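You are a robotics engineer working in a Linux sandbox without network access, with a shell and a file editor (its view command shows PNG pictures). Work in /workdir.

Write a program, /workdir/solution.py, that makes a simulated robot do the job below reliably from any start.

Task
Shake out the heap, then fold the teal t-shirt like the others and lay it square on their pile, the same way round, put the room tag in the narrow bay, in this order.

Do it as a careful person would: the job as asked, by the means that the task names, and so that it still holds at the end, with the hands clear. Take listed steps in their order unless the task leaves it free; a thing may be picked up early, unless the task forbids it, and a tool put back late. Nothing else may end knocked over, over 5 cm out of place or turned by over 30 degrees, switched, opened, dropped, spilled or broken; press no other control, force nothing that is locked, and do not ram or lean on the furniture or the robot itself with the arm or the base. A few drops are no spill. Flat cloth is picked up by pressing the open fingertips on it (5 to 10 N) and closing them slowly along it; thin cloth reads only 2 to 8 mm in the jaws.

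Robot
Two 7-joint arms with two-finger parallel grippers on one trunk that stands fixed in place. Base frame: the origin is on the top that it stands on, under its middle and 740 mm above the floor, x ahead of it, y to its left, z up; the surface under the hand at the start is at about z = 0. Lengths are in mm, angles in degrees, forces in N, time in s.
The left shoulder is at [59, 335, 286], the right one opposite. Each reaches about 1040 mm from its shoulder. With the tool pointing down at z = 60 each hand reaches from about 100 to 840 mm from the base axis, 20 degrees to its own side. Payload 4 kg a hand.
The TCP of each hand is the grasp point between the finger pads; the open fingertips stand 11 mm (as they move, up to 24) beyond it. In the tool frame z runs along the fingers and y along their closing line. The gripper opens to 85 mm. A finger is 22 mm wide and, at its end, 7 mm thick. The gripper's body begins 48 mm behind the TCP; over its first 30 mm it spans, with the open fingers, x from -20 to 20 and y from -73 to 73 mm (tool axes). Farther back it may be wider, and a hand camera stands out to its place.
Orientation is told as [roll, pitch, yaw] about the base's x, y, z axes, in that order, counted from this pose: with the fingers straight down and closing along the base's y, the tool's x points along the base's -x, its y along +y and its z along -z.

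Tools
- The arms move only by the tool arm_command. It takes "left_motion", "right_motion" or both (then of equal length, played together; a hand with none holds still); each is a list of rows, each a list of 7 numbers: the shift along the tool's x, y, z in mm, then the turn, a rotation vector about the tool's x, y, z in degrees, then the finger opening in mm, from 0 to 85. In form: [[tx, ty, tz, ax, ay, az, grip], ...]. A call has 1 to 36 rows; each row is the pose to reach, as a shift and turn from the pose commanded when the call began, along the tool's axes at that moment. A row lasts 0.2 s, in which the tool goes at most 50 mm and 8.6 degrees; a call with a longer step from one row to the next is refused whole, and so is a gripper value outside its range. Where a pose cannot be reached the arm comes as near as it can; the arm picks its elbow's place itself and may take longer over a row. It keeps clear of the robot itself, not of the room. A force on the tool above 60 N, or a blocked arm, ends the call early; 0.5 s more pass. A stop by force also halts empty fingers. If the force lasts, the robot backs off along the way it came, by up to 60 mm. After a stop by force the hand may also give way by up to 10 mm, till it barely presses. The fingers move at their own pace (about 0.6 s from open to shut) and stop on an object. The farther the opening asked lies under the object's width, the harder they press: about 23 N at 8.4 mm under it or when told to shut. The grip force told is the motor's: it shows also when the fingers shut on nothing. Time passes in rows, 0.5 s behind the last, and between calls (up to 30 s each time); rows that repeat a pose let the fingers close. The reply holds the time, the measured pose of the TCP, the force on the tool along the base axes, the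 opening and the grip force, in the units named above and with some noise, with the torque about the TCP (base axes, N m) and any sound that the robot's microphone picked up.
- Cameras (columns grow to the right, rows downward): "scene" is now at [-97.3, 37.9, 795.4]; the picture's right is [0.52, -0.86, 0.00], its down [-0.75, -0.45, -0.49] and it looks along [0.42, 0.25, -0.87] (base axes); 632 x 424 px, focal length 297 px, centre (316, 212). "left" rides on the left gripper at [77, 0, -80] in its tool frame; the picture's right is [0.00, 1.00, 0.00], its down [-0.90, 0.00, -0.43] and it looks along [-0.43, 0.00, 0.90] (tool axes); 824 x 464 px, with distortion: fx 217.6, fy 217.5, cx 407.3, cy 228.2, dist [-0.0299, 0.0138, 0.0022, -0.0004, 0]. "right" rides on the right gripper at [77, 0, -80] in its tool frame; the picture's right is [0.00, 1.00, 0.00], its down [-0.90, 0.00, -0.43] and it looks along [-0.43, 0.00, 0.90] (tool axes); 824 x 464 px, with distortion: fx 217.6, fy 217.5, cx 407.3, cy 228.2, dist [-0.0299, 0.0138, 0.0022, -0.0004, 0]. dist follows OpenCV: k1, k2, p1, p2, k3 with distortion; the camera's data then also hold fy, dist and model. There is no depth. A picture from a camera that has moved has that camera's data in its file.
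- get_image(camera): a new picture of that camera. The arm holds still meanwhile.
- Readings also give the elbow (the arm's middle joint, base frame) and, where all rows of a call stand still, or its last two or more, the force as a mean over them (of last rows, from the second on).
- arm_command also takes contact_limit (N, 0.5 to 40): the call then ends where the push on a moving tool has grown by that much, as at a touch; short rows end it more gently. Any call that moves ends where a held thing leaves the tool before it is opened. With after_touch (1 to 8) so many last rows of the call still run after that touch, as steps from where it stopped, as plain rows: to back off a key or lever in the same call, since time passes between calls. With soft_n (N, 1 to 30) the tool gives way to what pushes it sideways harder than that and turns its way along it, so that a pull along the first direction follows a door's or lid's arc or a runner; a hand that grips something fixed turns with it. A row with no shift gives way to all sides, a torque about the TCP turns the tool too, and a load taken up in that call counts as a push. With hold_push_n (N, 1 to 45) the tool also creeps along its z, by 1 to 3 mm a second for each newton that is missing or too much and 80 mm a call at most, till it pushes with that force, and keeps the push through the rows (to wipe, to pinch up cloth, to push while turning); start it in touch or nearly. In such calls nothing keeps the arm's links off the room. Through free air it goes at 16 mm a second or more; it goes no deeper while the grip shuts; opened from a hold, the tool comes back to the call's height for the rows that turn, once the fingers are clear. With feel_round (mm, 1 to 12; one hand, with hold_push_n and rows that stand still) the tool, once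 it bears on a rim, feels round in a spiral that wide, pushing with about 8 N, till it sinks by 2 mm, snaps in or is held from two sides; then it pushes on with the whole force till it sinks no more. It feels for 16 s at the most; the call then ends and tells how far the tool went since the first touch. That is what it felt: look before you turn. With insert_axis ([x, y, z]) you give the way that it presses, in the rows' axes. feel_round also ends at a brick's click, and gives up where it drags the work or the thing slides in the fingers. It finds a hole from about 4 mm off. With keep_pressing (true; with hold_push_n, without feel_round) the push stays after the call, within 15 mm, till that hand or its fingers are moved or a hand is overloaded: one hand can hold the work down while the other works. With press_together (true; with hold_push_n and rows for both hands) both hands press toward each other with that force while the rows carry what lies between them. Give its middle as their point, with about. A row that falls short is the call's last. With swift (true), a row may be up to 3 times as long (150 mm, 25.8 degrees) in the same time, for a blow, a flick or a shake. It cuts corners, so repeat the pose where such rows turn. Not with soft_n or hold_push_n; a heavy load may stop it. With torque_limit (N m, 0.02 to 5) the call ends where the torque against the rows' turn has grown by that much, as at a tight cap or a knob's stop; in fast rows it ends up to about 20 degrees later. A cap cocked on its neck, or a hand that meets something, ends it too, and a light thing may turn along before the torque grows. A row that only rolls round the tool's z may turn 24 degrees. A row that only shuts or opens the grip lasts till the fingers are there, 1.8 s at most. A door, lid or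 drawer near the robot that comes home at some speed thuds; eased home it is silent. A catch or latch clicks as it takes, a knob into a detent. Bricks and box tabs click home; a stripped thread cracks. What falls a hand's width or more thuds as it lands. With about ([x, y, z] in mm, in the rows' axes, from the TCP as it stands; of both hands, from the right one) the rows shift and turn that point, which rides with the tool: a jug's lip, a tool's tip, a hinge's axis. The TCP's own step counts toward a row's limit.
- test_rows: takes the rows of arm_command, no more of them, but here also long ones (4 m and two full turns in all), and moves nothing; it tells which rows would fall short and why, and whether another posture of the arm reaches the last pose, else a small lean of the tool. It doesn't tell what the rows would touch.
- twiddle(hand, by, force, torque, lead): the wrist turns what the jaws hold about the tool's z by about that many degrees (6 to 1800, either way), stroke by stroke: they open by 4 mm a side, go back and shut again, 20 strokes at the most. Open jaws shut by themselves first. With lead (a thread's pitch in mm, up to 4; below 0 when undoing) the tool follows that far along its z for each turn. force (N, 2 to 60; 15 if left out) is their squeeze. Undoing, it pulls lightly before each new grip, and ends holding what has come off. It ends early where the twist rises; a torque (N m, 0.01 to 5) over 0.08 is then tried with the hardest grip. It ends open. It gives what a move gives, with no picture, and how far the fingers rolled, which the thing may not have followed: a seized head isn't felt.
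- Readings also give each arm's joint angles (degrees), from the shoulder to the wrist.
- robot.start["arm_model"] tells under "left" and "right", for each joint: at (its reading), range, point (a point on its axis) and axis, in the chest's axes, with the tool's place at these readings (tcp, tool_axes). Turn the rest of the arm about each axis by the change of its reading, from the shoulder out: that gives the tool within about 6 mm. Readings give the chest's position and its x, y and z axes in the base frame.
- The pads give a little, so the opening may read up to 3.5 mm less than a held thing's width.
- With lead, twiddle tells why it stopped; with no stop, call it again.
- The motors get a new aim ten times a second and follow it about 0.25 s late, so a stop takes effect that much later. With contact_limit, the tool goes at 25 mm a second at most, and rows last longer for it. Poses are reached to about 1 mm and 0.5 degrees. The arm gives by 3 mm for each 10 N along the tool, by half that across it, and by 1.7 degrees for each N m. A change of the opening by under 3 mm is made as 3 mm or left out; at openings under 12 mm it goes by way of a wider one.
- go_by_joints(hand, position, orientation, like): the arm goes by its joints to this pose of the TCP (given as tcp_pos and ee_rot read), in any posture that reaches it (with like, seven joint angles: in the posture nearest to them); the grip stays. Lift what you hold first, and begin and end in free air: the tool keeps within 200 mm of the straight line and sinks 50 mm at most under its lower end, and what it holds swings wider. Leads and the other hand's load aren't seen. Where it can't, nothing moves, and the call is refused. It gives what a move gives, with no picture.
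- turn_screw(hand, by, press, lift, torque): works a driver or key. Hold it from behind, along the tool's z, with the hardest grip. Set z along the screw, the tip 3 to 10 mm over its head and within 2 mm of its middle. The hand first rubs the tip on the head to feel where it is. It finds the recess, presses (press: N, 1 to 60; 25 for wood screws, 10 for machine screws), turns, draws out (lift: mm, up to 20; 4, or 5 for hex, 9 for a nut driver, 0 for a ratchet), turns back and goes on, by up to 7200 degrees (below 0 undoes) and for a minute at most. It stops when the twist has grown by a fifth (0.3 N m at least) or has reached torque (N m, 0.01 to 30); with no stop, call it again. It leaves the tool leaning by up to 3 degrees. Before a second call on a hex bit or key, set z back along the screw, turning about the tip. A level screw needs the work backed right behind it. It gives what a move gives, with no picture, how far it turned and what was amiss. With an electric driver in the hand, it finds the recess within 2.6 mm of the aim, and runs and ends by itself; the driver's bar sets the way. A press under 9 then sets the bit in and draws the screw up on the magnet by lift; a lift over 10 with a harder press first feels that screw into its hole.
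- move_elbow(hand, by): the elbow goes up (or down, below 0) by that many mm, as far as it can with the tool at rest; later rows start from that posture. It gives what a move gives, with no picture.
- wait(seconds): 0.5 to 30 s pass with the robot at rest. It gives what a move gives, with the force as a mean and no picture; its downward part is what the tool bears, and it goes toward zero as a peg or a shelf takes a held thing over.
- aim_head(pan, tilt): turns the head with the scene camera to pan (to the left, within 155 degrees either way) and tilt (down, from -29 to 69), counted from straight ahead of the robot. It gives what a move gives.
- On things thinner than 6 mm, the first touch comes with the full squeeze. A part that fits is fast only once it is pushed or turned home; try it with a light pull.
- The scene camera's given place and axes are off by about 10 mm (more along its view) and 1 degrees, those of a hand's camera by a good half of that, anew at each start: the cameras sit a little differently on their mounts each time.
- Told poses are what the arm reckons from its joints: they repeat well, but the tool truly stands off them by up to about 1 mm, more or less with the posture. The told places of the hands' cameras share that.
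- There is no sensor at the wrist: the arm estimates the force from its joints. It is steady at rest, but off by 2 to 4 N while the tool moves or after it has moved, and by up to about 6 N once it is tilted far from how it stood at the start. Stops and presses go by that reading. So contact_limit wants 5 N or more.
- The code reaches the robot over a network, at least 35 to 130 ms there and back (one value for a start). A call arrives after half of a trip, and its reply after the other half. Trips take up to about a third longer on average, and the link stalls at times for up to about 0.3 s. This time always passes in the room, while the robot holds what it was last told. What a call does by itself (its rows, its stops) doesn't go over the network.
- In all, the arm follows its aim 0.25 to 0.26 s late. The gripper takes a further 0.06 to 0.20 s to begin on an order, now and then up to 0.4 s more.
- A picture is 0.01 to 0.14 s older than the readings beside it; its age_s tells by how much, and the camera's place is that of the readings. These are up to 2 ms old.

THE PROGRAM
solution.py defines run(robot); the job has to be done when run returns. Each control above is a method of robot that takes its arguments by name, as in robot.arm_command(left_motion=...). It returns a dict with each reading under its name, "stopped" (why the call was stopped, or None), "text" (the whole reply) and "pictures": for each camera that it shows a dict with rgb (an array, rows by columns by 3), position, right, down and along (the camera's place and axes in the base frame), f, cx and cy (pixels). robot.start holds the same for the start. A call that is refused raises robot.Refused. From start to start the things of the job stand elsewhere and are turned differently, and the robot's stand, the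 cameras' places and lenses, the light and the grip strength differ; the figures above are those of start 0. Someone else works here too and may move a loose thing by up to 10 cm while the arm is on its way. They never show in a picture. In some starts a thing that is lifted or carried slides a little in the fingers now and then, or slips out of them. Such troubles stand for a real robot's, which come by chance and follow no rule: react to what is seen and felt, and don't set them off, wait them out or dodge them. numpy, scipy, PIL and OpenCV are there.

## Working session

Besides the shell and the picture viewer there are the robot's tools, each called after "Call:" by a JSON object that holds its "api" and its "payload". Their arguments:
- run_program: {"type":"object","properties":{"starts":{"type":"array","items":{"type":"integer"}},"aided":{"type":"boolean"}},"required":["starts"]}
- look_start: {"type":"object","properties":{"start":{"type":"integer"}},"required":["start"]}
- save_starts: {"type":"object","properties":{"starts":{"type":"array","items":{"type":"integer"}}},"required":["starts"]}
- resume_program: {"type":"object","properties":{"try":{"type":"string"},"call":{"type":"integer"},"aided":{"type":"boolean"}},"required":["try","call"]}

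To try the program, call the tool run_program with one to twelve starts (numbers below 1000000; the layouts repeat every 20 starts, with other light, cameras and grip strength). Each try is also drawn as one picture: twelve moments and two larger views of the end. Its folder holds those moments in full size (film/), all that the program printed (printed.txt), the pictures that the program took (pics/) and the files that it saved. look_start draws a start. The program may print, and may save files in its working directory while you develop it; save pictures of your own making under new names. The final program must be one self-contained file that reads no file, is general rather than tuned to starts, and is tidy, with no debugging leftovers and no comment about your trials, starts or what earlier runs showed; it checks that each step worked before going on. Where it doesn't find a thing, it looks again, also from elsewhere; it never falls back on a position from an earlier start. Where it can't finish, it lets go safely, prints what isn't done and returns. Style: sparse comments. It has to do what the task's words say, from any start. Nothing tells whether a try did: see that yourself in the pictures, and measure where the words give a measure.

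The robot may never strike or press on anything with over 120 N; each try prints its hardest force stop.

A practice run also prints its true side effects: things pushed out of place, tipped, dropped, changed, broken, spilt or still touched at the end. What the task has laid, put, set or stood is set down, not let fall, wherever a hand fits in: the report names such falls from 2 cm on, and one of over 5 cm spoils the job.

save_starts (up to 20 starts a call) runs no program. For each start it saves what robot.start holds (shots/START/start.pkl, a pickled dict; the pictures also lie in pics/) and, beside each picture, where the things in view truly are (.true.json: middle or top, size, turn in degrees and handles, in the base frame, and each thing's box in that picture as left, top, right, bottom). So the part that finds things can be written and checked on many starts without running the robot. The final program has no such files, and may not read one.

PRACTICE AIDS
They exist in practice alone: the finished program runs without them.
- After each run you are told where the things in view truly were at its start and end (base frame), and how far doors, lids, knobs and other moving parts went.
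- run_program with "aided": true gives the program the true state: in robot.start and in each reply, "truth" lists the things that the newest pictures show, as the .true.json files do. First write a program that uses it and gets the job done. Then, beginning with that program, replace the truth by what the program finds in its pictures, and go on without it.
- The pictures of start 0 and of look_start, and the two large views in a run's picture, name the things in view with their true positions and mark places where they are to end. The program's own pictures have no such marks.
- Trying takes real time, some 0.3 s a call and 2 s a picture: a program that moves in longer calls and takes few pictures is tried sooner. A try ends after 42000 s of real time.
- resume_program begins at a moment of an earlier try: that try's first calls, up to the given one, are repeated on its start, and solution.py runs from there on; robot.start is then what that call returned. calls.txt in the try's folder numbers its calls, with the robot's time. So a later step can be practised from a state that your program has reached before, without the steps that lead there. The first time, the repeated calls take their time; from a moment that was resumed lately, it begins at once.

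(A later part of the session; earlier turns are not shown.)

```bash
cd /workdir && ls && wc -l src/*.py && cat build.py && cat src/motion.py
```

```text
build.py
calib_test.py
exp
geo.py
ikfit.py
kin.py
lib0.py
lib1.py
lst.py
mk.sh
mock0.py
mock1.py
mont.py
msheet.py
offl.py
pics
qshow.py
record.py
runs
sheet.py
shots
solution.py
src
start0
t2.py
t3.py
t_things.py
trymock.py
view
   12 src/debug.py
  474 src/job.py
  247 src/motion.py
  176 src/things.py
  186 src/vision.py
 1095 total
"""build.py [--final] 'start:{...}' ... -> solution.py"""
import sys,pickle,re
VAR=dict(top=520,splay=0,half=125,rounds=3,crease=-3,corner=74,mode="J",depth=30,scoop=0,drag=0.0,slack=1.4)
V={}
for a in sys.argv[1:]:
    if a.startswith('--'): continue
    n,d=a.split(':',1);k=tuple(int(round(x)) for x in pickle.load(open(f'shots/{n}/start.pkl','rb'))['left_tcp_pos'][:2]);V[k]=eval('dict('+d+')')
s=''.join(open(f'src/{p}.py').read()+(f'VAR, VARIANTS = {VAR}, {V}  #DBG\n' if p=='debug' else '') for p in('motion','debug','vision','things','job'))
if '--final' in sys.argv: s=''.join(l for l in s.splitlines(True) if '#DBG' not in l)
open('solution.py','w').write(s)
"""Shake out the teal t-shirt, fold it, lay it on the pile and put the room tag in the narrow bay."""
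import itertools
from collections import namedtuple

import cv2
import numpy as np
from scipy.optimize import least_squares
from scipy.spatial.transform import Rotation

HANDS = ("left", "right")
SHOULDER = {"left": np.array([60.0, 330.0, 286.0]), "right": np.array([60.0, -330.0, 286.0])}
UPPER_ARM, FOREARM, WRIST_TO_TCP, TCP_TO_TIP = 421.0, 314.0, 310.0, 24.0
STEEPEST = 78.0  # an upright upper arm lets the shoulder flip
TOOL_DOWN = np.diag([-1.0, 1.0, -1.0])
YAW, GRIP, LEAN = 3, 4, slice(5, 7)  # a pose: x, y, z of the shut fingertips, yaw, opening, lean (2)
UP = np.array([0.0, 0, 1, 0, 0, 0, 0])

# Balls (x, y, z, radius) that stand for a hand, from its fingertips, and for the mast and the arms' feet.
HAND_BALLS = np.array([[0, 0, -24, 15], [0, 42, -84, 28], [0, -42, -84, 28], [75, 0, -114, 32],
                       [0, 0, -154, 48], [0, 0, -244, 48], [0, 0, -334, 50]], float)
TRUNK_BALLS = np.array([[0, 0, z, 20] for z in range(40, 800, 40)] + [[0, 0, 0, 55], [48, 0, 100, 36]]
                       + [[60, y, z, 50] for y in (330, -330) for z in range(0, 290, 40)], float)

PILE_TOP, RIM_TOP, BAY_FLOOR, TAG_HEIGHT = 48.0, 18.0, 6.0, 17.0
PILE_TO_BAY = 153.0
NECKLINE = np.array([[0, 18, 27, 36, 45, 54, 63, 72, 81, 90, 99],  # along the outline, sideways, up
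                     [0, 18, 27, 35, 43, 51, 59, 65, 73, 81, 89],
                     [0, 1, 3, 5, 9, 13, 9, 3, -2, -6, -9]], float)


class Setback(Exception):
    """A step that did not work."""


def heading(v):
    return float(np.degrees(np.arctan2(v[1], v[0])))


def direction(angle):
    return np.array([np.cos(np.radians(angle)), np.sin(np.radians(angle))])


def wrap(angle, period=360.0):
    return (angle + period / 2) % period - period / 2


def unit(v):
    return np.asarray(v, float) / max(np.linalg.norm(v), 1e-9)


def left_of(v):
    return np.array([-v[1], v[0]])


def distance(a, b):
    return np.linalg.norm(np.asarray(a, float) - b, axis=-1)


def fingers_of(lean):
    tilt = np.radians(np.hypot(*lean))
    return np.r_[np.sin(tilt) * unit(lean), -np.cos(tilt)]


def tool_axes(yaw, lean):
    tilt = Rotation.from_rotvec([lean[1], -lean[0], 0.0], degrees=True)
    return (tilt * Rotation.from_euler("z", yaw, degrees=True)).as_matrix() @ TOOL_DOWN


def touch_height(pose):
    """The height of a pose over a surface that its lowest finger touches."""
    across, closing, along = tool_axes(pose[YAW], pose[LEAN])[2]
    half = max(pose[GRIP], 0) / 2
    drawn_back = 56.9 - np.sqrt(57.15 ** 2 - (half - 5.2) ** 2)
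    return 11 * abs(across) + (half + 4) * abs(closing) + drawn_back * along


def posture(hand, xyz, lean):
    """Shoulder to wrist, the upper arm's slope and the wrist's bend, with the elbow up."""
    fingers = fingers_of(lean)
    wrist = np.asarray(xyz, float) - (WRIST_TO_TCP + TCP_TO_TIP) * fingers - SHOULDER[hand]
    span = np.linalg.norm(wrist)
    inner = np.arccos(np.clip((FOREARM ** 2 + span ** 2 - UPPER_ARM ** 2) / (2 * FOREARM * span), -1, 1))
    slope = np.arcsin(wrist[2] / span) - inner
    forearm = np.r_[np.cos(slope) * unit(wrist[:2]), np.sin(slope)]
    bend = np.degrees(np.arccos(np.clip(forearm @ fingers, -1, 1)))
    upper = np.degrees(np.arcsin(wrist[2] / span) + np.arcsin(np.sin(inner) * FOREARM / UPPER_ARM))
    return span, upper, bend


def strain(hand, xyz, lean):
    """By how much a pose lies outside the arm's easy range; 0 inside it."""
    span, upper, bend = posture(hand, xyz, lean)
    return max(span - 718, 275 - span, 4 * (bend - 106), 4 * (upper - STEEPEST), 0.0)


def easy_lean(hand, xyz, along=None):
    """The least lean, in or out along one line, that brings a place within reach."""
    line = unit(np.asarray(xyz[:2]) - SHOULDER[hand][:2]) if along is None else along
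    tilts = sorted(range(-40, 71, 2) if along is None else range(-30, 31, 2), key=abs)
    return line * min(tilts, key=lambda t: strain(hand, xyz, line * t))


def wrist_twist(hand, xy, yaw):
    return yaw + 180 - heading(np.asarray(xy[:2]) - SHOULDER[hand][:2])


def gap_between(a, b):
    return (distance(a[:, None, :3], b[:, :3]) - a[:, 3:] - b[:, 3]).min()


def crowding(poses):
    """By how much each hand comes too near the trunk, and the two hands each other."""
    balls = [np.c_[p[:3] + HAND_BALLS[:, :3] @ tool_axes(p[YAW], p[LEAN]).T, HAND_BALLS[:, 3]] for p in poses.values()]
    gaps = [gap_between(b, TRUNK_BALLS) - 16 for b in balls]
    gaps += [gap_between(a, b) - 20 for a, b in itertools.combinations(balls, 2)]
    return np.maximum(-np.array(gaps), 0)


def eased(poses, give=None):
    """The poses, leaning so that they are in reach and clear; give holds the cheap way to lean for each hand."""
    def leaning(x):
        return {h: np.r_[p[:LEAN.start], p[LEAN] + d] for (h, p), d in zip(poses.items(), x.reshape(-1, 2))}

    def trouble(x):
        trial = leaning(x)
        return np.r_[crowding(trial), [strain(h, p[:3], p[LEAN]) for h, p in trial.items()]]

    def cost(x):
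        stiff = [0.6 * d @ left_of(give[h]) for h, d in zip(poses, x.reshape(-1, 2))] if give else []
        return np.r_[trouble(x), 0.12 * x, stiff]

    still = np.zeros(2 * len(poses))
    if trouble(still).max() < 4:
        return poses
    middle = np.mean([p[:2] for p in poses.values()], 0)
    apart = np.ravel([unit(middle - p[:2]) for p in poses.values()]) * (3 + 0.3 * crowding(poses)[-1])
    return leaning(least_squares(cost, apart + 0.1, x_scale=10.0, diff_step=1e-3, ftol=1e-3).x)


def rows_through(stops, pace, turn):
    """The stops (hand -> pose), with as many between them as keep each step within the pace and the turn."""
    rows = stops[:1]
    for a, b in zip(stops, stops[1:]):
        parts = 1
        for step in (b[h] - a[h] for h in a):
            tilt = np.hypot(*step[LEAN])
            parts = max(parts, (np.linalg.norm(step[:3]) + 0.45 * tilt) / pace,
                        np.hypot(abs(step[YAW]) + 0.35 * tilt, tilt) / turn)
        parts = int(np.ceil(parts - 1e-6))
        rows += [{h: a[h] + (b[h] - a[h]) * k / parts for h in a} for k in range(1, parts + 1)]
    return rows


class Arms:
    def __init__(self, robot):
        self.robot = robot
        self.reading = robot.start
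        self.pose = {h: np.r_[0, 0, 0, self.reading[h + "_ee_rot"][2], self.width(h), 0, 0] for h in HANDS}
        self.take(robot.start)

    def take(self, reply):
        self.reading = reply
        for h in HANDS:
            axes = self.axes(h)
            lean = unit(axes[:2, 2]) * np.degrees(np.arccos(np.clip(-axes[2, 2], -1, 1)))
            roll = tool_axes(0, lean).T @ axes
            self.pose[h][:3] = reply[h + "_tcp_pos"] + TCP_TO_TIP * axes[:, 2]
            self.pose[h][YAW] += wrap(-heading(roll[:2, 0]) - self.pose[h][YAW])
            self.pose[h][LEAN] = lean

    def axes(self, hand):
        return Rotation.from_euler("xyz", self.reading[hand + "_ee_rot"], degrees=True).as_matrix() @ TOOL_DOWN

    def width(self, hand):
        return float(self.reading[hand + "_width"])

    def holds(self, hand):
        return self.pose[hand][GRIP] < self.width(hand) - 1.2 and self.width(hand) > 1.2

    def xy(self, hand):
        return self.pose[hand][:2].copy()

    def aim(self, hand, xy=None, z=None, yaw=None, grip=None, lean=None):
        """A pose; what is left out stays as it is, but the lean is chosen for reach."""
        now = self.pose[hand]
        xyz = np.r_[now[:2] if xy is None else xy, now[2] if z is None else z]
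        return np.r_[xyz, now[YAW] if yaw is None else yaw, now[GRIP] if grip is None else grip,
                     easy_lean(hand, xyz) if lean is None else lean]

    def easy_yaws(self, yaws, stops, period=180):
        """Of the yaws that close along the same lines, those that suit all stops (places, turn since the first)."""
        def cost(choice):
            total = 0.1 * sum(abs(y - self.pose[h][YAW]) for h, y in choice.items())
            for places, turn in stops:
                total += sum(5 * max(abs(wrist_twist(h, places[h], y + turn)) - 135, 0) for h, y in choice.items())
                total += 2 * crowding({h: np.r_[places[h], 5, y + turn, 0, 0, 0] for h, y in choice.items()}).sum()
            return total

        options = [[wrap(y, period) + period * k for k in range(-3, 2)] for y in yaws.values()]
        return min((dict(zip(yaws, choice)) for choice in itertools.product(*options)), key=cost)

    def raise_elbows(self, hands=HANDS):
        for h in hands:
            upper = posture(h, self.pose[h][:3], self.pose[h][LEAN])[1]
            sag = SHOULDER[h][2] + UPPER_ARM * np.sin(np.radians(upper)) - self.reading[h + "_elbow"][2]
            if sag > 22:
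                self.take(self.robot.move_elbow(hand=h, by=float(sag)))
                log("ELBOW", h, round(sag), self.reading["t"], self.reading[h + "_joint angles"])  #DBG

    def go(self, paths, pace=48.0, ease=True, **options):
        """Lead the hands together through their poses, at most pace mm a row; tells whether they arrived."""
        count = max(map(len, paths.values()))
        stops = [{h: p[min(i, len(p) - 1)] for h, p in paths.items()} for i in range(count)]
        now, turn = [{h: self.pose[h] for h in paths}], 8.0
        if pace > 49:
            turn, options["swift"] = 20.0, True
        if ease:
            stops = list(map(eased, rows_through(now + list(map(eased, stops)), 0.95 * pace, 0.95 * turn)[1:]))
        rows = rows_through(now + stops, pace, turn)[1:]
        return all(self.play(rows[first:first + 36], **options) for first in range(0, len(rows), 36))

    def play(self, rows, **options):
        call = {}
        for h in rows[0]:
            axes, tcp = self.axes(h), np.array(self.reading[h + "_tcp_pos"], float)
            call[h + "_motion"] = [
                np.r_[axes.T @ (p[:3] - TCP_TO_TIP * fingers_of(p[LEAN]) - tcp),
                      Rotation.from_matrix(axes.T @ tool_axes(p[YAW], p[LEAN])).as_rotvec(degrees=True),
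                      np.clip(p[GRIP], 0, 85)].tolist() for p in (row[h] for row in rows)]
        reply = self.robot.arm_command(**call, **options)
        reached = min(rows[::-1], key=lambda row: sum(distance(p[:3], reply[h + "_tcp_pos"]) for h, p in row.items()))
        for h in rows[0]:
            self.pose[h][YAW], self.pose[h][GRIP] = reached[h][YAW], rows[-1][h][GRIP]
        self.take(reply)
        miss = max(distance(self.pose[h][:3], p[:3]) for h, p in rows[-1].items())
        log("MOVE", len(rows), options or "", "t=%.1f" % reply["t"], "miss %.0f" % miss, *["%s %s w %.1f F %s" % (h[0], np.round(self.pose[h][[0, 1, 2, 3, 5, 6]]).astype(int).tolist(), self.width(h), str(reply[h + "_contact_force"]) + " q" + str(np.round(reply[h + "_joint angles"]).astype(int).tolist()).replace(" ", "")) for h in rows[0]], ("\nTEXT " + str(reply["stopped"]) + " | " + " | ".join(l for l in reply["text"].split("\n") if not l.startswith(("left_", "right_", "chest", "head")))) if reply["stopped"] or miss > 15 else "")  #DBG
        return not reply["stopped"] and miss < 20

    def reach(self, paths, pace=100.0):
        """Go through free air, with a second try from raised elbows."""
        for _ in range(2):
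            arrived = self.go(paths, pace)
            self.raise_elbows(paths)
            if arrived:
                return
            paths = {h: p[-1:] for h, p in paths.items()}
        raise Setback("an arm does not get to its place")
```

```bash
cd /workdir && cat src/job.py
```

```text
Pinch = namedtuple("Pinch", "xy way opening scoop", defaults=(38.0, 0.0))  # the finger at xy stays, the other comes from way

LOOK_ROUND = (((450, 330, 305, -90), (380, -80, 275, -70)),
              ((400, 200, 235, -180), (380, -100, 305, -160)),
              ((430, 200, 305, -270), (380, -120, 255, -250)))
SIDES = {"left": 1, "right": -1}


def shaken(pose):
    return [pose + dz * UP for dz in (0, -70, -70, 0, 0, -70, -70, 0, 0)]


def along_edge(outline, i, inward, opening):
    """A pinch that closes along the outline, just inside a tip."""
    return Pinch(outline[i] + 13 * inward - opening / 2 * left_of(inward), left_of(inward), opening)


class Job:
    def __init__(self, robot):
        self.robot, self.arms, self.eyes = robot, Arms(robot), Eyes(robot)
        self.table = self.work = self.pile = self.bay = self.heap = None
        self.trunk = self.tray_edge = None

    # Looking

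    def look_from(self, xy, height, camera_side=None, hand="left"):
        """A view straight down on a place."""
        arms = self.arms
        side = heading(xy - SHOULDER[hand][:2]) if camera_side is None else camera_side
        yaw = arms.easy_yaws({hand: side + 180}, [({hand: xy}, 0)], 360)[hand]
        arms.reach({hand: [self.risen(hand), arms.aim(hand, xy, height, yaw)]})
        return self.eyes.view(hand)

    def risen(self, hand, z=135.0):
        now = self.arms.pose[hand]
        return self.arms.aim(hand, z=max(now[2], z), lean=now[LEAN])

    def park(self, hand):
        """Swing an arm out of the way."""
        place = SHOULDER[hand][:2] + (np.array([420, 0]) if hand == "left" else np.array([270, -230]))
        yaw = self.arms.easy_yaws({hand: 0}, [({hand: place}, 0)], 30)[hand]
        self.arms.reach({hand: [self.risen(hand, 180), self.arms.aim(hand, place, 290, yaw)]})

    def seek(self, name, find, views=()):
        """What find makes of the views at hand, else of new ones by the head and the left hand."""
        def new_views():
            yield self.eyes.view("scene")
            for hand in HANDS:
                self.park(hand)
            for pan, tilt in ((30, 60), (-30, 65), (60, 50), (10, 45)):
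                self.arms.take(self.robot.aim_head(pan=pan, tilt=tilt))
                yield self.eyes.view("scene")
            for place in ((560, 560), (620, 280), (420, 80), (290, -130)):
                yield self.look_from(np.array(place, float), 280)

        for view in itertools.chain(views, new_views()):
            found = find(view)
            if found is not None:
                return found
        raise Setback(f"the {name} is nowhere to be seen")

    def look_round(self):
        views = [self.eyes.view(c, p) for c, p in self.robot.start["pictures"].items()]
        for stand in LOOK_ROUND:
            self.arms.go({h: [self.arms.aim(h, p[:2], p[2], p[3])] for h, p in zip(HANDS, stand)}, pace=100)
            views += [self.eyes.view(h) for h in HANDS]
        views = self.eyes.calibrate(views)
        head, hands = [v for v in views if v.camera == "scene"], [v for v in views if v.camera != "scene"]
        self.table = self.seek("table's edge", find_table, head + hands)
        self.pile = self.seek("pile", find_pile, hands + head)
        self.heap = middle_of(self.seek("teal shirt", lambda view: teal_outline([view]), hands + head))
        self.choose_work_place()

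    def choose_work_place(self):
        """Between the mast, the table's edge and the tray; the collar is to lie at the origin."""
        self.trunk = self.table.local((0, 0))[0]
        tray = Frame(self.pile.origin, self.pile.angle, 2 * 170, 226)
        self.tray_edge = self.table.local(tray.corners())[1].min()
        past_mast = np.sqrt(max(115 ** 2 - (333 - self.trunk) ** 2, 0))
        self.work = Frame(self.table.at(220, min(max(past_mast + 450, VAR["top"]), self.tray_edge - 10)), self.table.angle)
        log("PLACE", "trunk", round(self.trunk), "tray", round(self.tray_edge), "top", self.table.local(self.work.origin)[1].round())  #DBG

    def survey(self, centre, name, z=4.0, height=345.0):
        """Both hands look down on the shirt."""
        arms, place = self.arms, Frame(centre, self.table.angle)
        spots = {"left": place.at(110, 45), "right": place.at(-110, 10)}
        yaws = arms.easy_yaws({h: place.angle + 180 for h in HANDS}, [(spots, 0)], 360)
        arms.reach({h: [self.risen(h), arms.aim(h, spots[h], height, yaws[h])] for h in HANDS})
        views = [self.eyes.view(h) for h in HANDS]
        outline = teal_outline(views, z)
        snap(name, views[1].top(z)[0], lines=[] if outline is None else [outline])  #DBG
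        if outline is None:
            raise Setback("the shirt is not where it was laid")
        return outline, views

    def look_at_tray(self):
        for camera_side in (None, self.pile.angle + 180, self.pile.angle - 90):
            view = self.look_from(self.pile.origin, 260, camera_side)
            pile = find_pile(view)
            if pile is not None:
                self.pile = pile
                self.bay = find_bay(view, Frame(pile.at(0, -PILE_TO_BAY), pile.angle))
                log("PILE", pile.origin.round(), round(pile.angle, 1), round(pile.length), round(pile.width))  #DBG
                return
            self.pile = self.seek("pile", find_pile)
        raise Setback("the pile cannot be measured")

    # Handling cloth

    def pinch(self, pinches, later=(), surface=1.0):
        """Press the open fingertips on the cloth and close them along it; later holds the stops to come."""
        arms = self.arms
        centres = {h: p.xy + p.way * p.opening / 2 for h, p in pinches.items()}
        yaws = arms.easy_yaws({h: heading(p.way) - 90 for h, p in pinches.items()}, [(centres, 0), *later])
        give = {h: left_of(p.way) for h, p in pinches.items()}
        poses = eased({h: arms.aim(h, centres[h], surface + 4, yaws[h], p.opening, -p.scoop * p.way)
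                       for h, p in pinches.items()}, give)
        for pose in poses.values():
            pose[2] += touch_height(pose)
        arms.reach({h: [p + 85 * UP] for h, p in poses.items()})
        if not arms.go({h: [p + 15 * UP, p] for h, p in poses.items()}, ease=False):
            raise Setback("a hand does not get down to the cloth")
        for h, pose in poses.items():
            pose[2] = arms.pose[h][2]
        arms.play([{h: poses[h] - shut * p.opening * np.r_[p.way / 2, 0, 0, 1, 0, 0] for h, p in pinches.items()}
                   for shut in (0, 0, 0, 0.25, 0.5, 0.75, 1, 1.02)], hold_push_n=7)
        if not all(map(arms.holds, pinches)):
            self.let_go({h: p.way for h, p in pinches.items()})
            raise Setback("the fingers caught no cloth")

    def carry(self, paths, pace=48.0):
        arrived = self.arms.go(paths, pace)
        if not all(map(self.arms.holds, paths)):
            raise Setback("the load slipped out of the fingers")
        if not arrived:
            self.arms.raise_elbows(paths)
            if not self.arms.go({h: p[-1:] for h, p in paths.items()}):
                raise Setback("an arm does not get to its place")

    def let_go(self, ways, opening=36.0):
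        """Open so that one finger smooths the pinched edge down that way, and rise."""
        paths = {}
        for h, way in ways.items():
            shut = self.arms.pose[h].copy()
            free = shut + np.r_[way * opening / 2, 0, 0, opening - shut[GRIP], 0, 0]
            free[2] += max(touch_height(free) - touch_height(shut), 0)
            paths[h] = [(shut + free) / 2, free, free + UP, free + 20 * UP, free + 62 * UP]
        self.arms.go(paths)

    def put_down(self):
        """Lower what the hands hold onto the work place and leave them empty and raised."""
        arms = self.arms
        holding = [h for h in HANDS if arms.holds(h)]
        if holding and self.work is not None:
            high = {h: max(arms.pose[h][2], 120) for h in HANDS}
            spots = {h: self.work.at(110 * SIDES[h] if len(holding) == 2 else 0, -230) for h in holding}
            for h in set(HANDS) - set(holding):
                arms.go({h: [arms.aim(h, z=high[h] + 60, grip=50)]})
                self.park(h)
            arms.go({h: [arms.aim(h, z=high[h]), arms.aim(h, spots[h], high[h]),
                         arms.aim(h, spots[h] + 110 * self.work.ahead, 12)] for h in holding})
        arms.go({h: [arms.aim(h, grip=max(arms.width(h) + 10, 50), lean=arms.pose[h][LEAN])] * 3 for h in HANDS}, ease=False)
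        arms.go({h: [self.risen(h, 180)] for h in HANDS})

    def lay(self, end, half, length, yaws, splay=0.0):
        """Shake what hangs from both hands, then draw it onto the table so that the hands finish at the end."""
        def at(back, z, turned=1.0):
            return {h: self.arms.aim(h, end.at(side * half, -back), z, yaws[h] + side * splay * turned)
                    for h, side in SIDES.items()}

        top, paths = at(length - 110, length + 66), {}
        for h in HANDS:
            first = self.risen(h, 195)
            first[:2] += 0.3 * (top[h][:2] - first[:2])
            paths[h] = [first] + shaken(top[h]) + [at(length + 45, length + z)[h] for z in (36, 6)]
        self.carry(paths, pace=80)
        self.arms.raise_elbows()
        stops = [at(length - 15, length - 34), at(0.6 * length, 0.5 * length - 14), at(0.3 * length, 0.2 * length - 4, 0.5),
                 at(45, 26, 0), at(0, 9, 0), at(0, 5, 0)]
        self.carry({h: [stop[h] for stop in stops] for h in HANDS})

    def turn_over(self, travel, way, rise, height=0.72):
        """Lead each pinch over an arc, as far as its travel."""
        paths = {}
        for h, far in travel.items():
            angles = np.radians(np.linspace(20, 180, 8 if max(travel.values()) < 200 else 10))
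            paths[h] = [self.arms.pose[h] + np.r_[way * far / 2 * (1 - np.cos(a)),
                                                  height * far / 2 * np.sin(a) + rise * min(a, 1), 0, 0, 0, 0] for a in angles]
        self.carry(paths)
        self.let_go({h: way for h in travel})

    # Shaking out and spreading

    def shake_out(self, pick=None):
        """Hang the shirt by a tip, shake it, take its lowest tip too and lay it out between the two."""
        arms, table = self.arms, self.table
        self.park("right")
        view = self.look_from(self.heap + 25 * unit(self.heap - SHOULDER["left"][:2]), 235)
        outline = teal_outline([view])
        if outline is None:
            self.heap = middle_of(self.seek("teal shirt", lambda v: teal_outline([v])))
            raise Setback("the shirt has been moved")
        if pick is None:
            middle = middle_of(outline)
            long = np.linalg.eigh(np.cov(outline.T))[1][:, 1]
            reach = (outline - middle) @ long * np.sign(long @ middle)
            pick = outline[reach > reach.max() - 25].mean(0)
        i = distance(outline, pick).argmin()
        inward = inward_at(outline, i, 10)
        snap("heap", view.top(4)[0], [outline[i]], [outline])  #DBG
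        high = table.at(self.trunk - 140, self.tray_edge - 150)
        tail = table.at(max(self.trunk - 290, 110), self.tray_edge - 385)
        head = table.at(self.trunk + 60, self.tray_edge - 35)
        end = Frame(table.at(max(self.trunk - 225, 130), self.tray_edge - 75), table.angle)
        self.pinch({"left": along_edge(outline, i, inward, 50)}, [({"left": tail}, 0), ({"left": end.at(205, -340)}, -45)], 3)
        self.heap = self.work.at(0, -230)
        start = arms.xy("left")
        self.carry({"left": [arms.aim("left", start + 60 * inward, 225), arms.aim("left", start + 0.25 * (high - start), 490)]
                    + shaken(arms.aim("left", high, 555)) + [arms.aim("left", tail, 476)]}, pace=80)
        self.carry({"left": [arms.aim("left", tail + part * (head - tail), z) for part, z in ((0.12, 416), (0.6, 166), (1, 31))]}, pace=60)
        view = self.look_from(tail + 100 * unit(head - tail), 240, heading(head - tail), "right")
        outline = teal_outline([view])
        if outline is None:
            raise Setback("the shirt's far tip is out of sight")
        i = distance(outline, arms.xy("left")).argmax()
        inward = unit(arms.xy("left") - outline[i])
        turn = wrap(table.angle + 90 - heading(inward))
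        snap("strip", view.top(4)[0], [outline[i]], [outline])  #DBG
        self.pinch({"right": along_edge(outline, i, inward, 40)}, [({"right": end.at(-205, y)}, turn) for y in (0, -340)], 2)
        span = distance(arms.xy("left"), arms.xy("right"))
        self.lay(end, 0.485 * span, 300, {"left": arms.pose["left"][YAW] - 45, "right": arms.pose["right"][YAW] + turn})
        self.let_go({h: np.zeros(2) for h in HANDS}, 50)

    def lay_by_shoulders(self, outline, shoulders):
        line = unit(outline[shoulders["left"]] - outline[shoulders["right"]])
        turn = wrap(self.work.angle + 90 - heading(line))
        pinches = {}
        for h, i in shoulders.items():
            way = -left_of(line) * np.sign(left_of(line) @ inward_at(outline, i))
            pinches[h] = Pinch(outline[i] - 27 * way, way, 36)
        self.pinch(pinches, [({h: self.work.at(113 * side, y) for h, side in SIDES.items()}, turn) for y in (-30, -450)])
        half = distance(self.arms.xy("left"), self.arms.xy("right")) / 2
        end = Frame(self.work.at(0, -30), self.work.angle)
        self.lay(end, half, 380, {h: self.arms.pose[h][YAW] + turn for h in HANDS}, VAR["splay"])
        self.let_go({h: self.work.ahead for h in HANDS})

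    def spread(self):
        """Get the shirt to lie open on its front, with its collar away from the robot."""
        self.shake_out()
        for _ in range(VAR["rounds"]):
            outline, views = self.survey(self.work.at(0, -215), "open")
            self.heap = middle_of(outline)
            i, neck, misfit = find_collar(outline)
            seam = front_seam(views, neck) if misfit < 3.6 else None
            log("SEAM", seam)  #DBG
            if seam is None:
                self.shake_out()
                continue
            back_up = seam < 0.8
            shirt = measure_open(outline, neck, self.work.angle)
            if back_up and shirt is not None and distance(shirt.origin, self.work.origin) < 60:
                return shirt, outline
            order = np.arange(len(outline))
            shoulders = {}
            for h, side in SIDES.items():  # the left hand takes the wearer's left shoulder
                walk = (i + side * (1 if back_up else -1) * order) % len(outline)
                shoulders[h] = walk[np.argmax(distance(outline[walk], outline[i]) > VAR["half"])]
            if (outline[shoulders["left"]] - outline[shoulders["right"]]) @ self.work.left > 20:
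                self.lay_by_shoulders(outline, shoulders)
            else:
                self.shake_out(outline[shoulders["left"]])
        raise Setback("the shirt does not come to lie open")

    # Folding

    def fold_side(self, shirt, outline, side):
        """Fold a side with its sleeve onto the back, so that the pile's width is left."""
        crease, way = self.pile.width / 2 + VAR["crease"], side * shirt.left
        for attempt in range(3):
            x, y = shirt.local(outline)
            x = side * x
            log("SIDE", side, [int(x[abs(y + a) < 12].max(initial=0)) for a in range(30, 450, 45)])  #DBG
            if x.max() < crease + 20:
                return outline
            if attempt == 2:
                break
            sleeve = np.where((y > -200) & (y < -15), x - 0.25 * abs(y + 150), -999).argmax()
            hem = max(y[np.where(y < -320, x - 0.35 * y, -999).argmax()], 22 - shirt.length)
            while crowding({"right": np.r_[shirt.at(side * 140, hem), 0, shirt.angle + 180, 0, -15 * shirt.ahead]}).any() and hem < -340:
                hem += 8
            edges = {"left": (x[sleeve] - 5, y[sleeve] + 5), "right": (x[abs(y - hem) < 12].max(initial=0), hem)}
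            edges = {h: e for h, e in edges.items() if e[0] > crease + 14}
            if not edges:
                break
            pinches = {h: Pinch(shirt.at(side * (e[0] - 27), e[1]), way) for h, e in edges.items()}
            self.pinch(pinches)
            self.turn_over({h: max(2 * (e[0] - 27 - crease - 2), 30) for h, e in edges.items()}, -way, 8)
            outline, _ = self.survey(shirt.at(0, -215), "side", 7)
        raise Setback("a side does not stay folded")

    def end_pinches(self, box, outline, end, depth, opening, scoop=0.0):
        """Two pinches near the corners of one end (1 is ahead) of a folded shirt."""
        x, y = box.local(outline)
        pinches = {}
        for h, side in SIDES.items():
            at = side * VAR["corner"]
            edge = (end * y[abs(x - at) < 8]).max(initial=0)
            pinches[h] = Pinch(box.at(at, end * (edge - depth)), end * box.ahead, opening, scoop)
        return pinches

    def fold_in_half(self, shirt, outline):
        """Bring the collar over onto the hem, so that the pile's length is left."""
        strip = measure_folded(outline, shirt)
        log("STRIP", strip.origin.round(), round(strip.angle, 1), round(strip.length), round(strip.width))  #DBG
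        length = self.pile.length + 6
        end = 1 if VAR["mode"] == "J" else -1
        pinches = self.end_pinches(strip, outline, end, 32 if end == 1 else 27, 42 if end == 1 else 38)
        spots = {h: strip.local(p.xy) for h, p in pinches.items()}
        crease = strip.length / 2 - length - 7
        self.pinch(pinches, [({h: strip.at(x, 2 * crease - y) for h, (x, y) in spots.items()}, 0)], 3)
        self.turn_over({h: 2 * abs(y - crease) for h, (x, y) in spots.items()}, -end * strip.ahead, 14)
        outline, _ = self.survey(strip.at(0, crease - end * length / 2), "half", 12, 260)
        package = measure_folded(outline, strip)
        x, y = package.local(outline)  #DBG
        log("PACKAGE", package.origin.round(), round(package.angle, 1), round(package.length), round(package.width), "x", x.min().round(), x.max().round())  #DBG
        return package, outline

    def stack(self, package, outline):
        """Take the package by its fold, and draw it onto the pile from the collar's end."""
        arms = self.arms
        self.look_at_tray()
        pile, depth = self.pile, VAR["depth"]
        lead = pile.angle + (180 if VAR["mode"] == "J" else 0)
        turn = wrap(pile.angle + (180 if VAR["mode"] == "J" else 0) - package.angle) if VAR["mode"] == "J" else wrap(pile.angle + 180 - package.angle)
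        pinches = self.end_pinches(package, outline, 1, depth, depth + 14, VAR["scoop"])
        spots = {h: package.local(p.xy) for h, p in pinches.items()}
        if VAR["mode"] == "I": spots = {h: (-x, y) for h, (x, y) in spots.items()}
        goal = Frame(pile.origin, lead)
        hang = package.length / 2 + np.mean([y for x, y in spots.values()])
        self.pinch(pinches, [({h: goal.at(x, y - back) for h, (x, y) in spots.items()}, turn) for back in (0, hang)], 5)
        held = {h: arms.pose[h].copy() for h in HANDS}

        def at(frame, back, z, part=1.0):
            lean = {h: Rotation.from_euler("z", part * turn, degrees=True).as_matrix()[:2, :2] @ held[h][LEAN] for h in HANDS}
            return {h: arms.aim(h, frame.at(x, y - back), z, held[h][YAW] + part * turn, lean=lean[h]) for h, (x, y) in spots.items()}

        high = PILE_TOP + hang + 40
        start = np.mean([p[:2] for p in held.values()], 0)
        above = np.mean([p[:2] for p in at(goal, hang + 25, high).values()], 0)
        half = distance(held["left"][:2], held["right"][:2]) / 2
        def swing(part, z, turned):
            frame = Frame(start + part * (above - start), package.angle + turned * turn)
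            poses = at(goal, 0, z, turned)
            for h, side in SIDES.items():
                poses[h][:2] = frame.at(side * half, 0)
            return poses

        stops = [swing(0, 30, 0), swing(VAR["drag"] / 2, 0.55 * hang, 0), swing(VAR["drag"], high - 30, 0), swing(0.5, high, 0.4), swing(0.8, high, 0.8), at(goal, hang + 25, high)]
        self.carry({h: [s[h] for s in stops] for h in HANDS}, pace=45)
        arms.raise_elbows()
        for c in ("left", "right", "scene"): self.eyes.view(c)  #DBG
        slack = VAR["slack"]
        stops = [at(goal, hang + 20, PILE_TOP + hang + 8)]
        stops += [at(goal, (hang + 15) * (1 - t), PILE_TOP + 12 + (hang - 12) * (1 - t ** slack)) for t in (0.15, 0.35, 0.55, 0.75, 0.9, 1, 1)]
        self.carry({h: [s[h] for s in stops] for h in HANDS}, pace=35)
        self.eyes.view("scene")  #DBG
        self.let_go({h: goal.ahead for h in HANDS}, depth + 10)
        arms.go({h: [self.risen(h, 200)] for h in HANDS})
        self.park("right")
        view = self.look_from(pile.origin, 260)
        outline = teal_outline([view], PILE_TOP + 12)
        snap("final", view.top(PILE_TOP + 12)[0], lines=[outline, pile.corners()])  #DBG
        box = measure_folded(outline, pile)
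        x, y = pile.local(outline)
        log("FINAL", "x", x.min().round(), x.max().round(), "y", y.min().round(), y.max().round(), "box", np.round(pile.local(box.origin)), round(wrap(box.angle - pile.angle), 1), round(box.length), round(box.width))  #DBG

    def do_shirt(self):
        shirt, outline = self.spread()
        for side in (-1, 1):
            outline = self.fold_side(shirt, outline, side)
        self.stack(*self.fold_in_half(shirt, outline))

    # The tag

    def take_tag(self, tag, by_ends=True, tilt=0.0):
        """Grip the tag by its ends or its sides, with a last look from just above."""
        arms, opening = self.arms, 85 if by_ends else 56
        for height in (110, 70, 70, 70):
            closing = tag.angle if by_ends else tag.angle + 90
            place = tag.origin if by_ends else tag.at(0, 15 * np.sign(tag.ahead @ (tag.origin - SHOULDER["right"][:2])))
            stops = [({"left": place}, 0)]
            if by_ends:
                stops += [({"left": self.bay.origin}, wrap(self.bay.angle + 90 - closing, 180))]
            yaw = arms.easy_yaws({"left": closing - 90}, stops)["left"]
            lean = tilt * direction(yaw) if by_ends else -20 * unit(place - tag.origin)
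            arms.reach({"left": [arms.aim("left", place, height, yaw, opening, lean)]})
            view = self.eyes.view("left")
            seen = find_tag(view, tag.origin, 150)
            log("TAG", seen and (seen.origin.round(1), round(seen.angle), round(seen.length), round(seen.width)))  #DBG
            if seen is None:
                raise Setback("the tag is not where it was")
            settled = distance(seen.origin, tag.origin) < 8 and abs(wrap(seen.angle - tag.angle, 180)) < 6
            pose = arms.pose["left"] + np.r_[place + seen.origin - tag.origin - arms.xy("left"), 0,
                                             wrap(seen.angle - tag.angle, 180), 0, 0, 0]
            tag = seen
            if settled and height < 100:
                break
        else:
            raise Setback("the tag does not lie still")
        pose[2] = 4 + touch_height(np.r_[pose[:GRIP], tag.length if by_ends else tag.width, pose[LEAN]])
        arms.go({"left": [pose + 22 * UP]}, ease=False)
        if not arms.go({"left": [pose]}, ease=False, contact_limit=10):
            raise Setback("a finger came down on the tag")
        pose[GRIP] = 62 if by_ends else 18
        arms.go({"left": [pose] * 3}, ease=False)
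        if not arms.holds("left") or abs(arms.width("left") - (74 if by_ends else 31)) > 7:
            raise Setback("the fingers missed the tag")
        return pose[2], np.array(tag.local(pose[:2]))

    def set_down(self, pose, opening):
        """Lower the tag till it stands, and let go."""
        self.carry({"left": [pose + 24 * UP]})
        self.arms.go({"left": [pose - 2 * UP]}, ease=False, contact_limit=6)
        free = self.arms.aim("left", grip=opening, lean=self.arms.pose["left"][LEAN])
        self.arms.go({"left": [free] * 3 + [free + 90 * UP]}, ease=False)

    def do_tag(self):
        arms = self.arms
        self.park("right")
        near = self.table.at(self.trunk / 2, 100)
        tag = self.seek("room tag", lambda view: find_tag(view, near, 900))
        if distance(tag.origin, SHOULDER["right"][:2]) < 135:  # too near the other arm's foot for wide open jaws
            z, _ = self.take_tag(tag, by_ends=False)
            held = arms.pose["left"].copy()
            shift = np.r_[self.work.at(0, -330) - held[:2], 0, 0, 0, 0, 0]
            self.carry({"left": [held + 45 * UP, held + shift + 45 * UP]})
            self.set_down(held + shift, 56)
            tag = Frame(tag.origin + shift[:2], tag.angle)
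        along = -45 * np.sign(self.bay.left @ self.bay.origin)
        spot = self.bay.at(along, 0)
        tilt = easy_lean("left", np.r_[spot, 10], self.bay.ahead) @ self.bay.ahead
        yaw = arms.easy_yaws({"left": self.bay.angle}, [({"left": spot}, 0)], 360)["left"]
        arms.reach({"left": [self.risen("left"), arms.aim("left", tag.origin, 190, yaw)]})
        z, _ = self.take_tag(tag, True, tilt)
        lean = tilt * self.bay.ahead
        self.carry({"left": [self.risen("left", 60), self.risen("left", 140), arms.aim("left", spot, 140, yaw, lean=lean)]}, pace=70)
        arms.raise_elbows(["left"])
        view = self.eyes.view("left")
        self.bay = find_bay(view, self.bay, 110, 25) or self.bay
        pose = arms.aim("left", self.bay.at(along, 0), z + BAY_FLOOR, yaw + wrap(self.bay.angle - yaw), lean=lean)
        self.carry({"left": [pose + 90 * UP]})
        self.set_down(pose, 85)
        arms.go({"left": [self.risen("left", 150)]})
        view = self.eyes.view("left")
        tag = find_tag(view, pose[:2], 60, BAY_FLOOR + TAG_HEIGHT)
        snap("tag", view.top(23)[0], lines=[tag.corners()] if tag else [])  #DBG
        log("TAG IN BAY", tag and (np.round(self.bay.local(tag.origin)), round(wrap(tag.angle - self.bay.angle - 90, 180))))  #DBG


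def run(robot):
    job = Job(robot)
    VAR.update(VARIANTS.get(tuple(int(round(x)) for x in robot.start["left_tcp_pos"][:2]), {})); log("VARIANT", VAR)  #DBG
    job.look_round()
    for step in (job.do_shirt, job.do_tag):
        try:
            step()
        except (Setback, robot.Refused) as why:
            log("SETBACK", why)  #DBG
            print("Not done:", why)
            job.put_down()
            if job.bay is None: job.look_at_tray()
    job.park("left")
```

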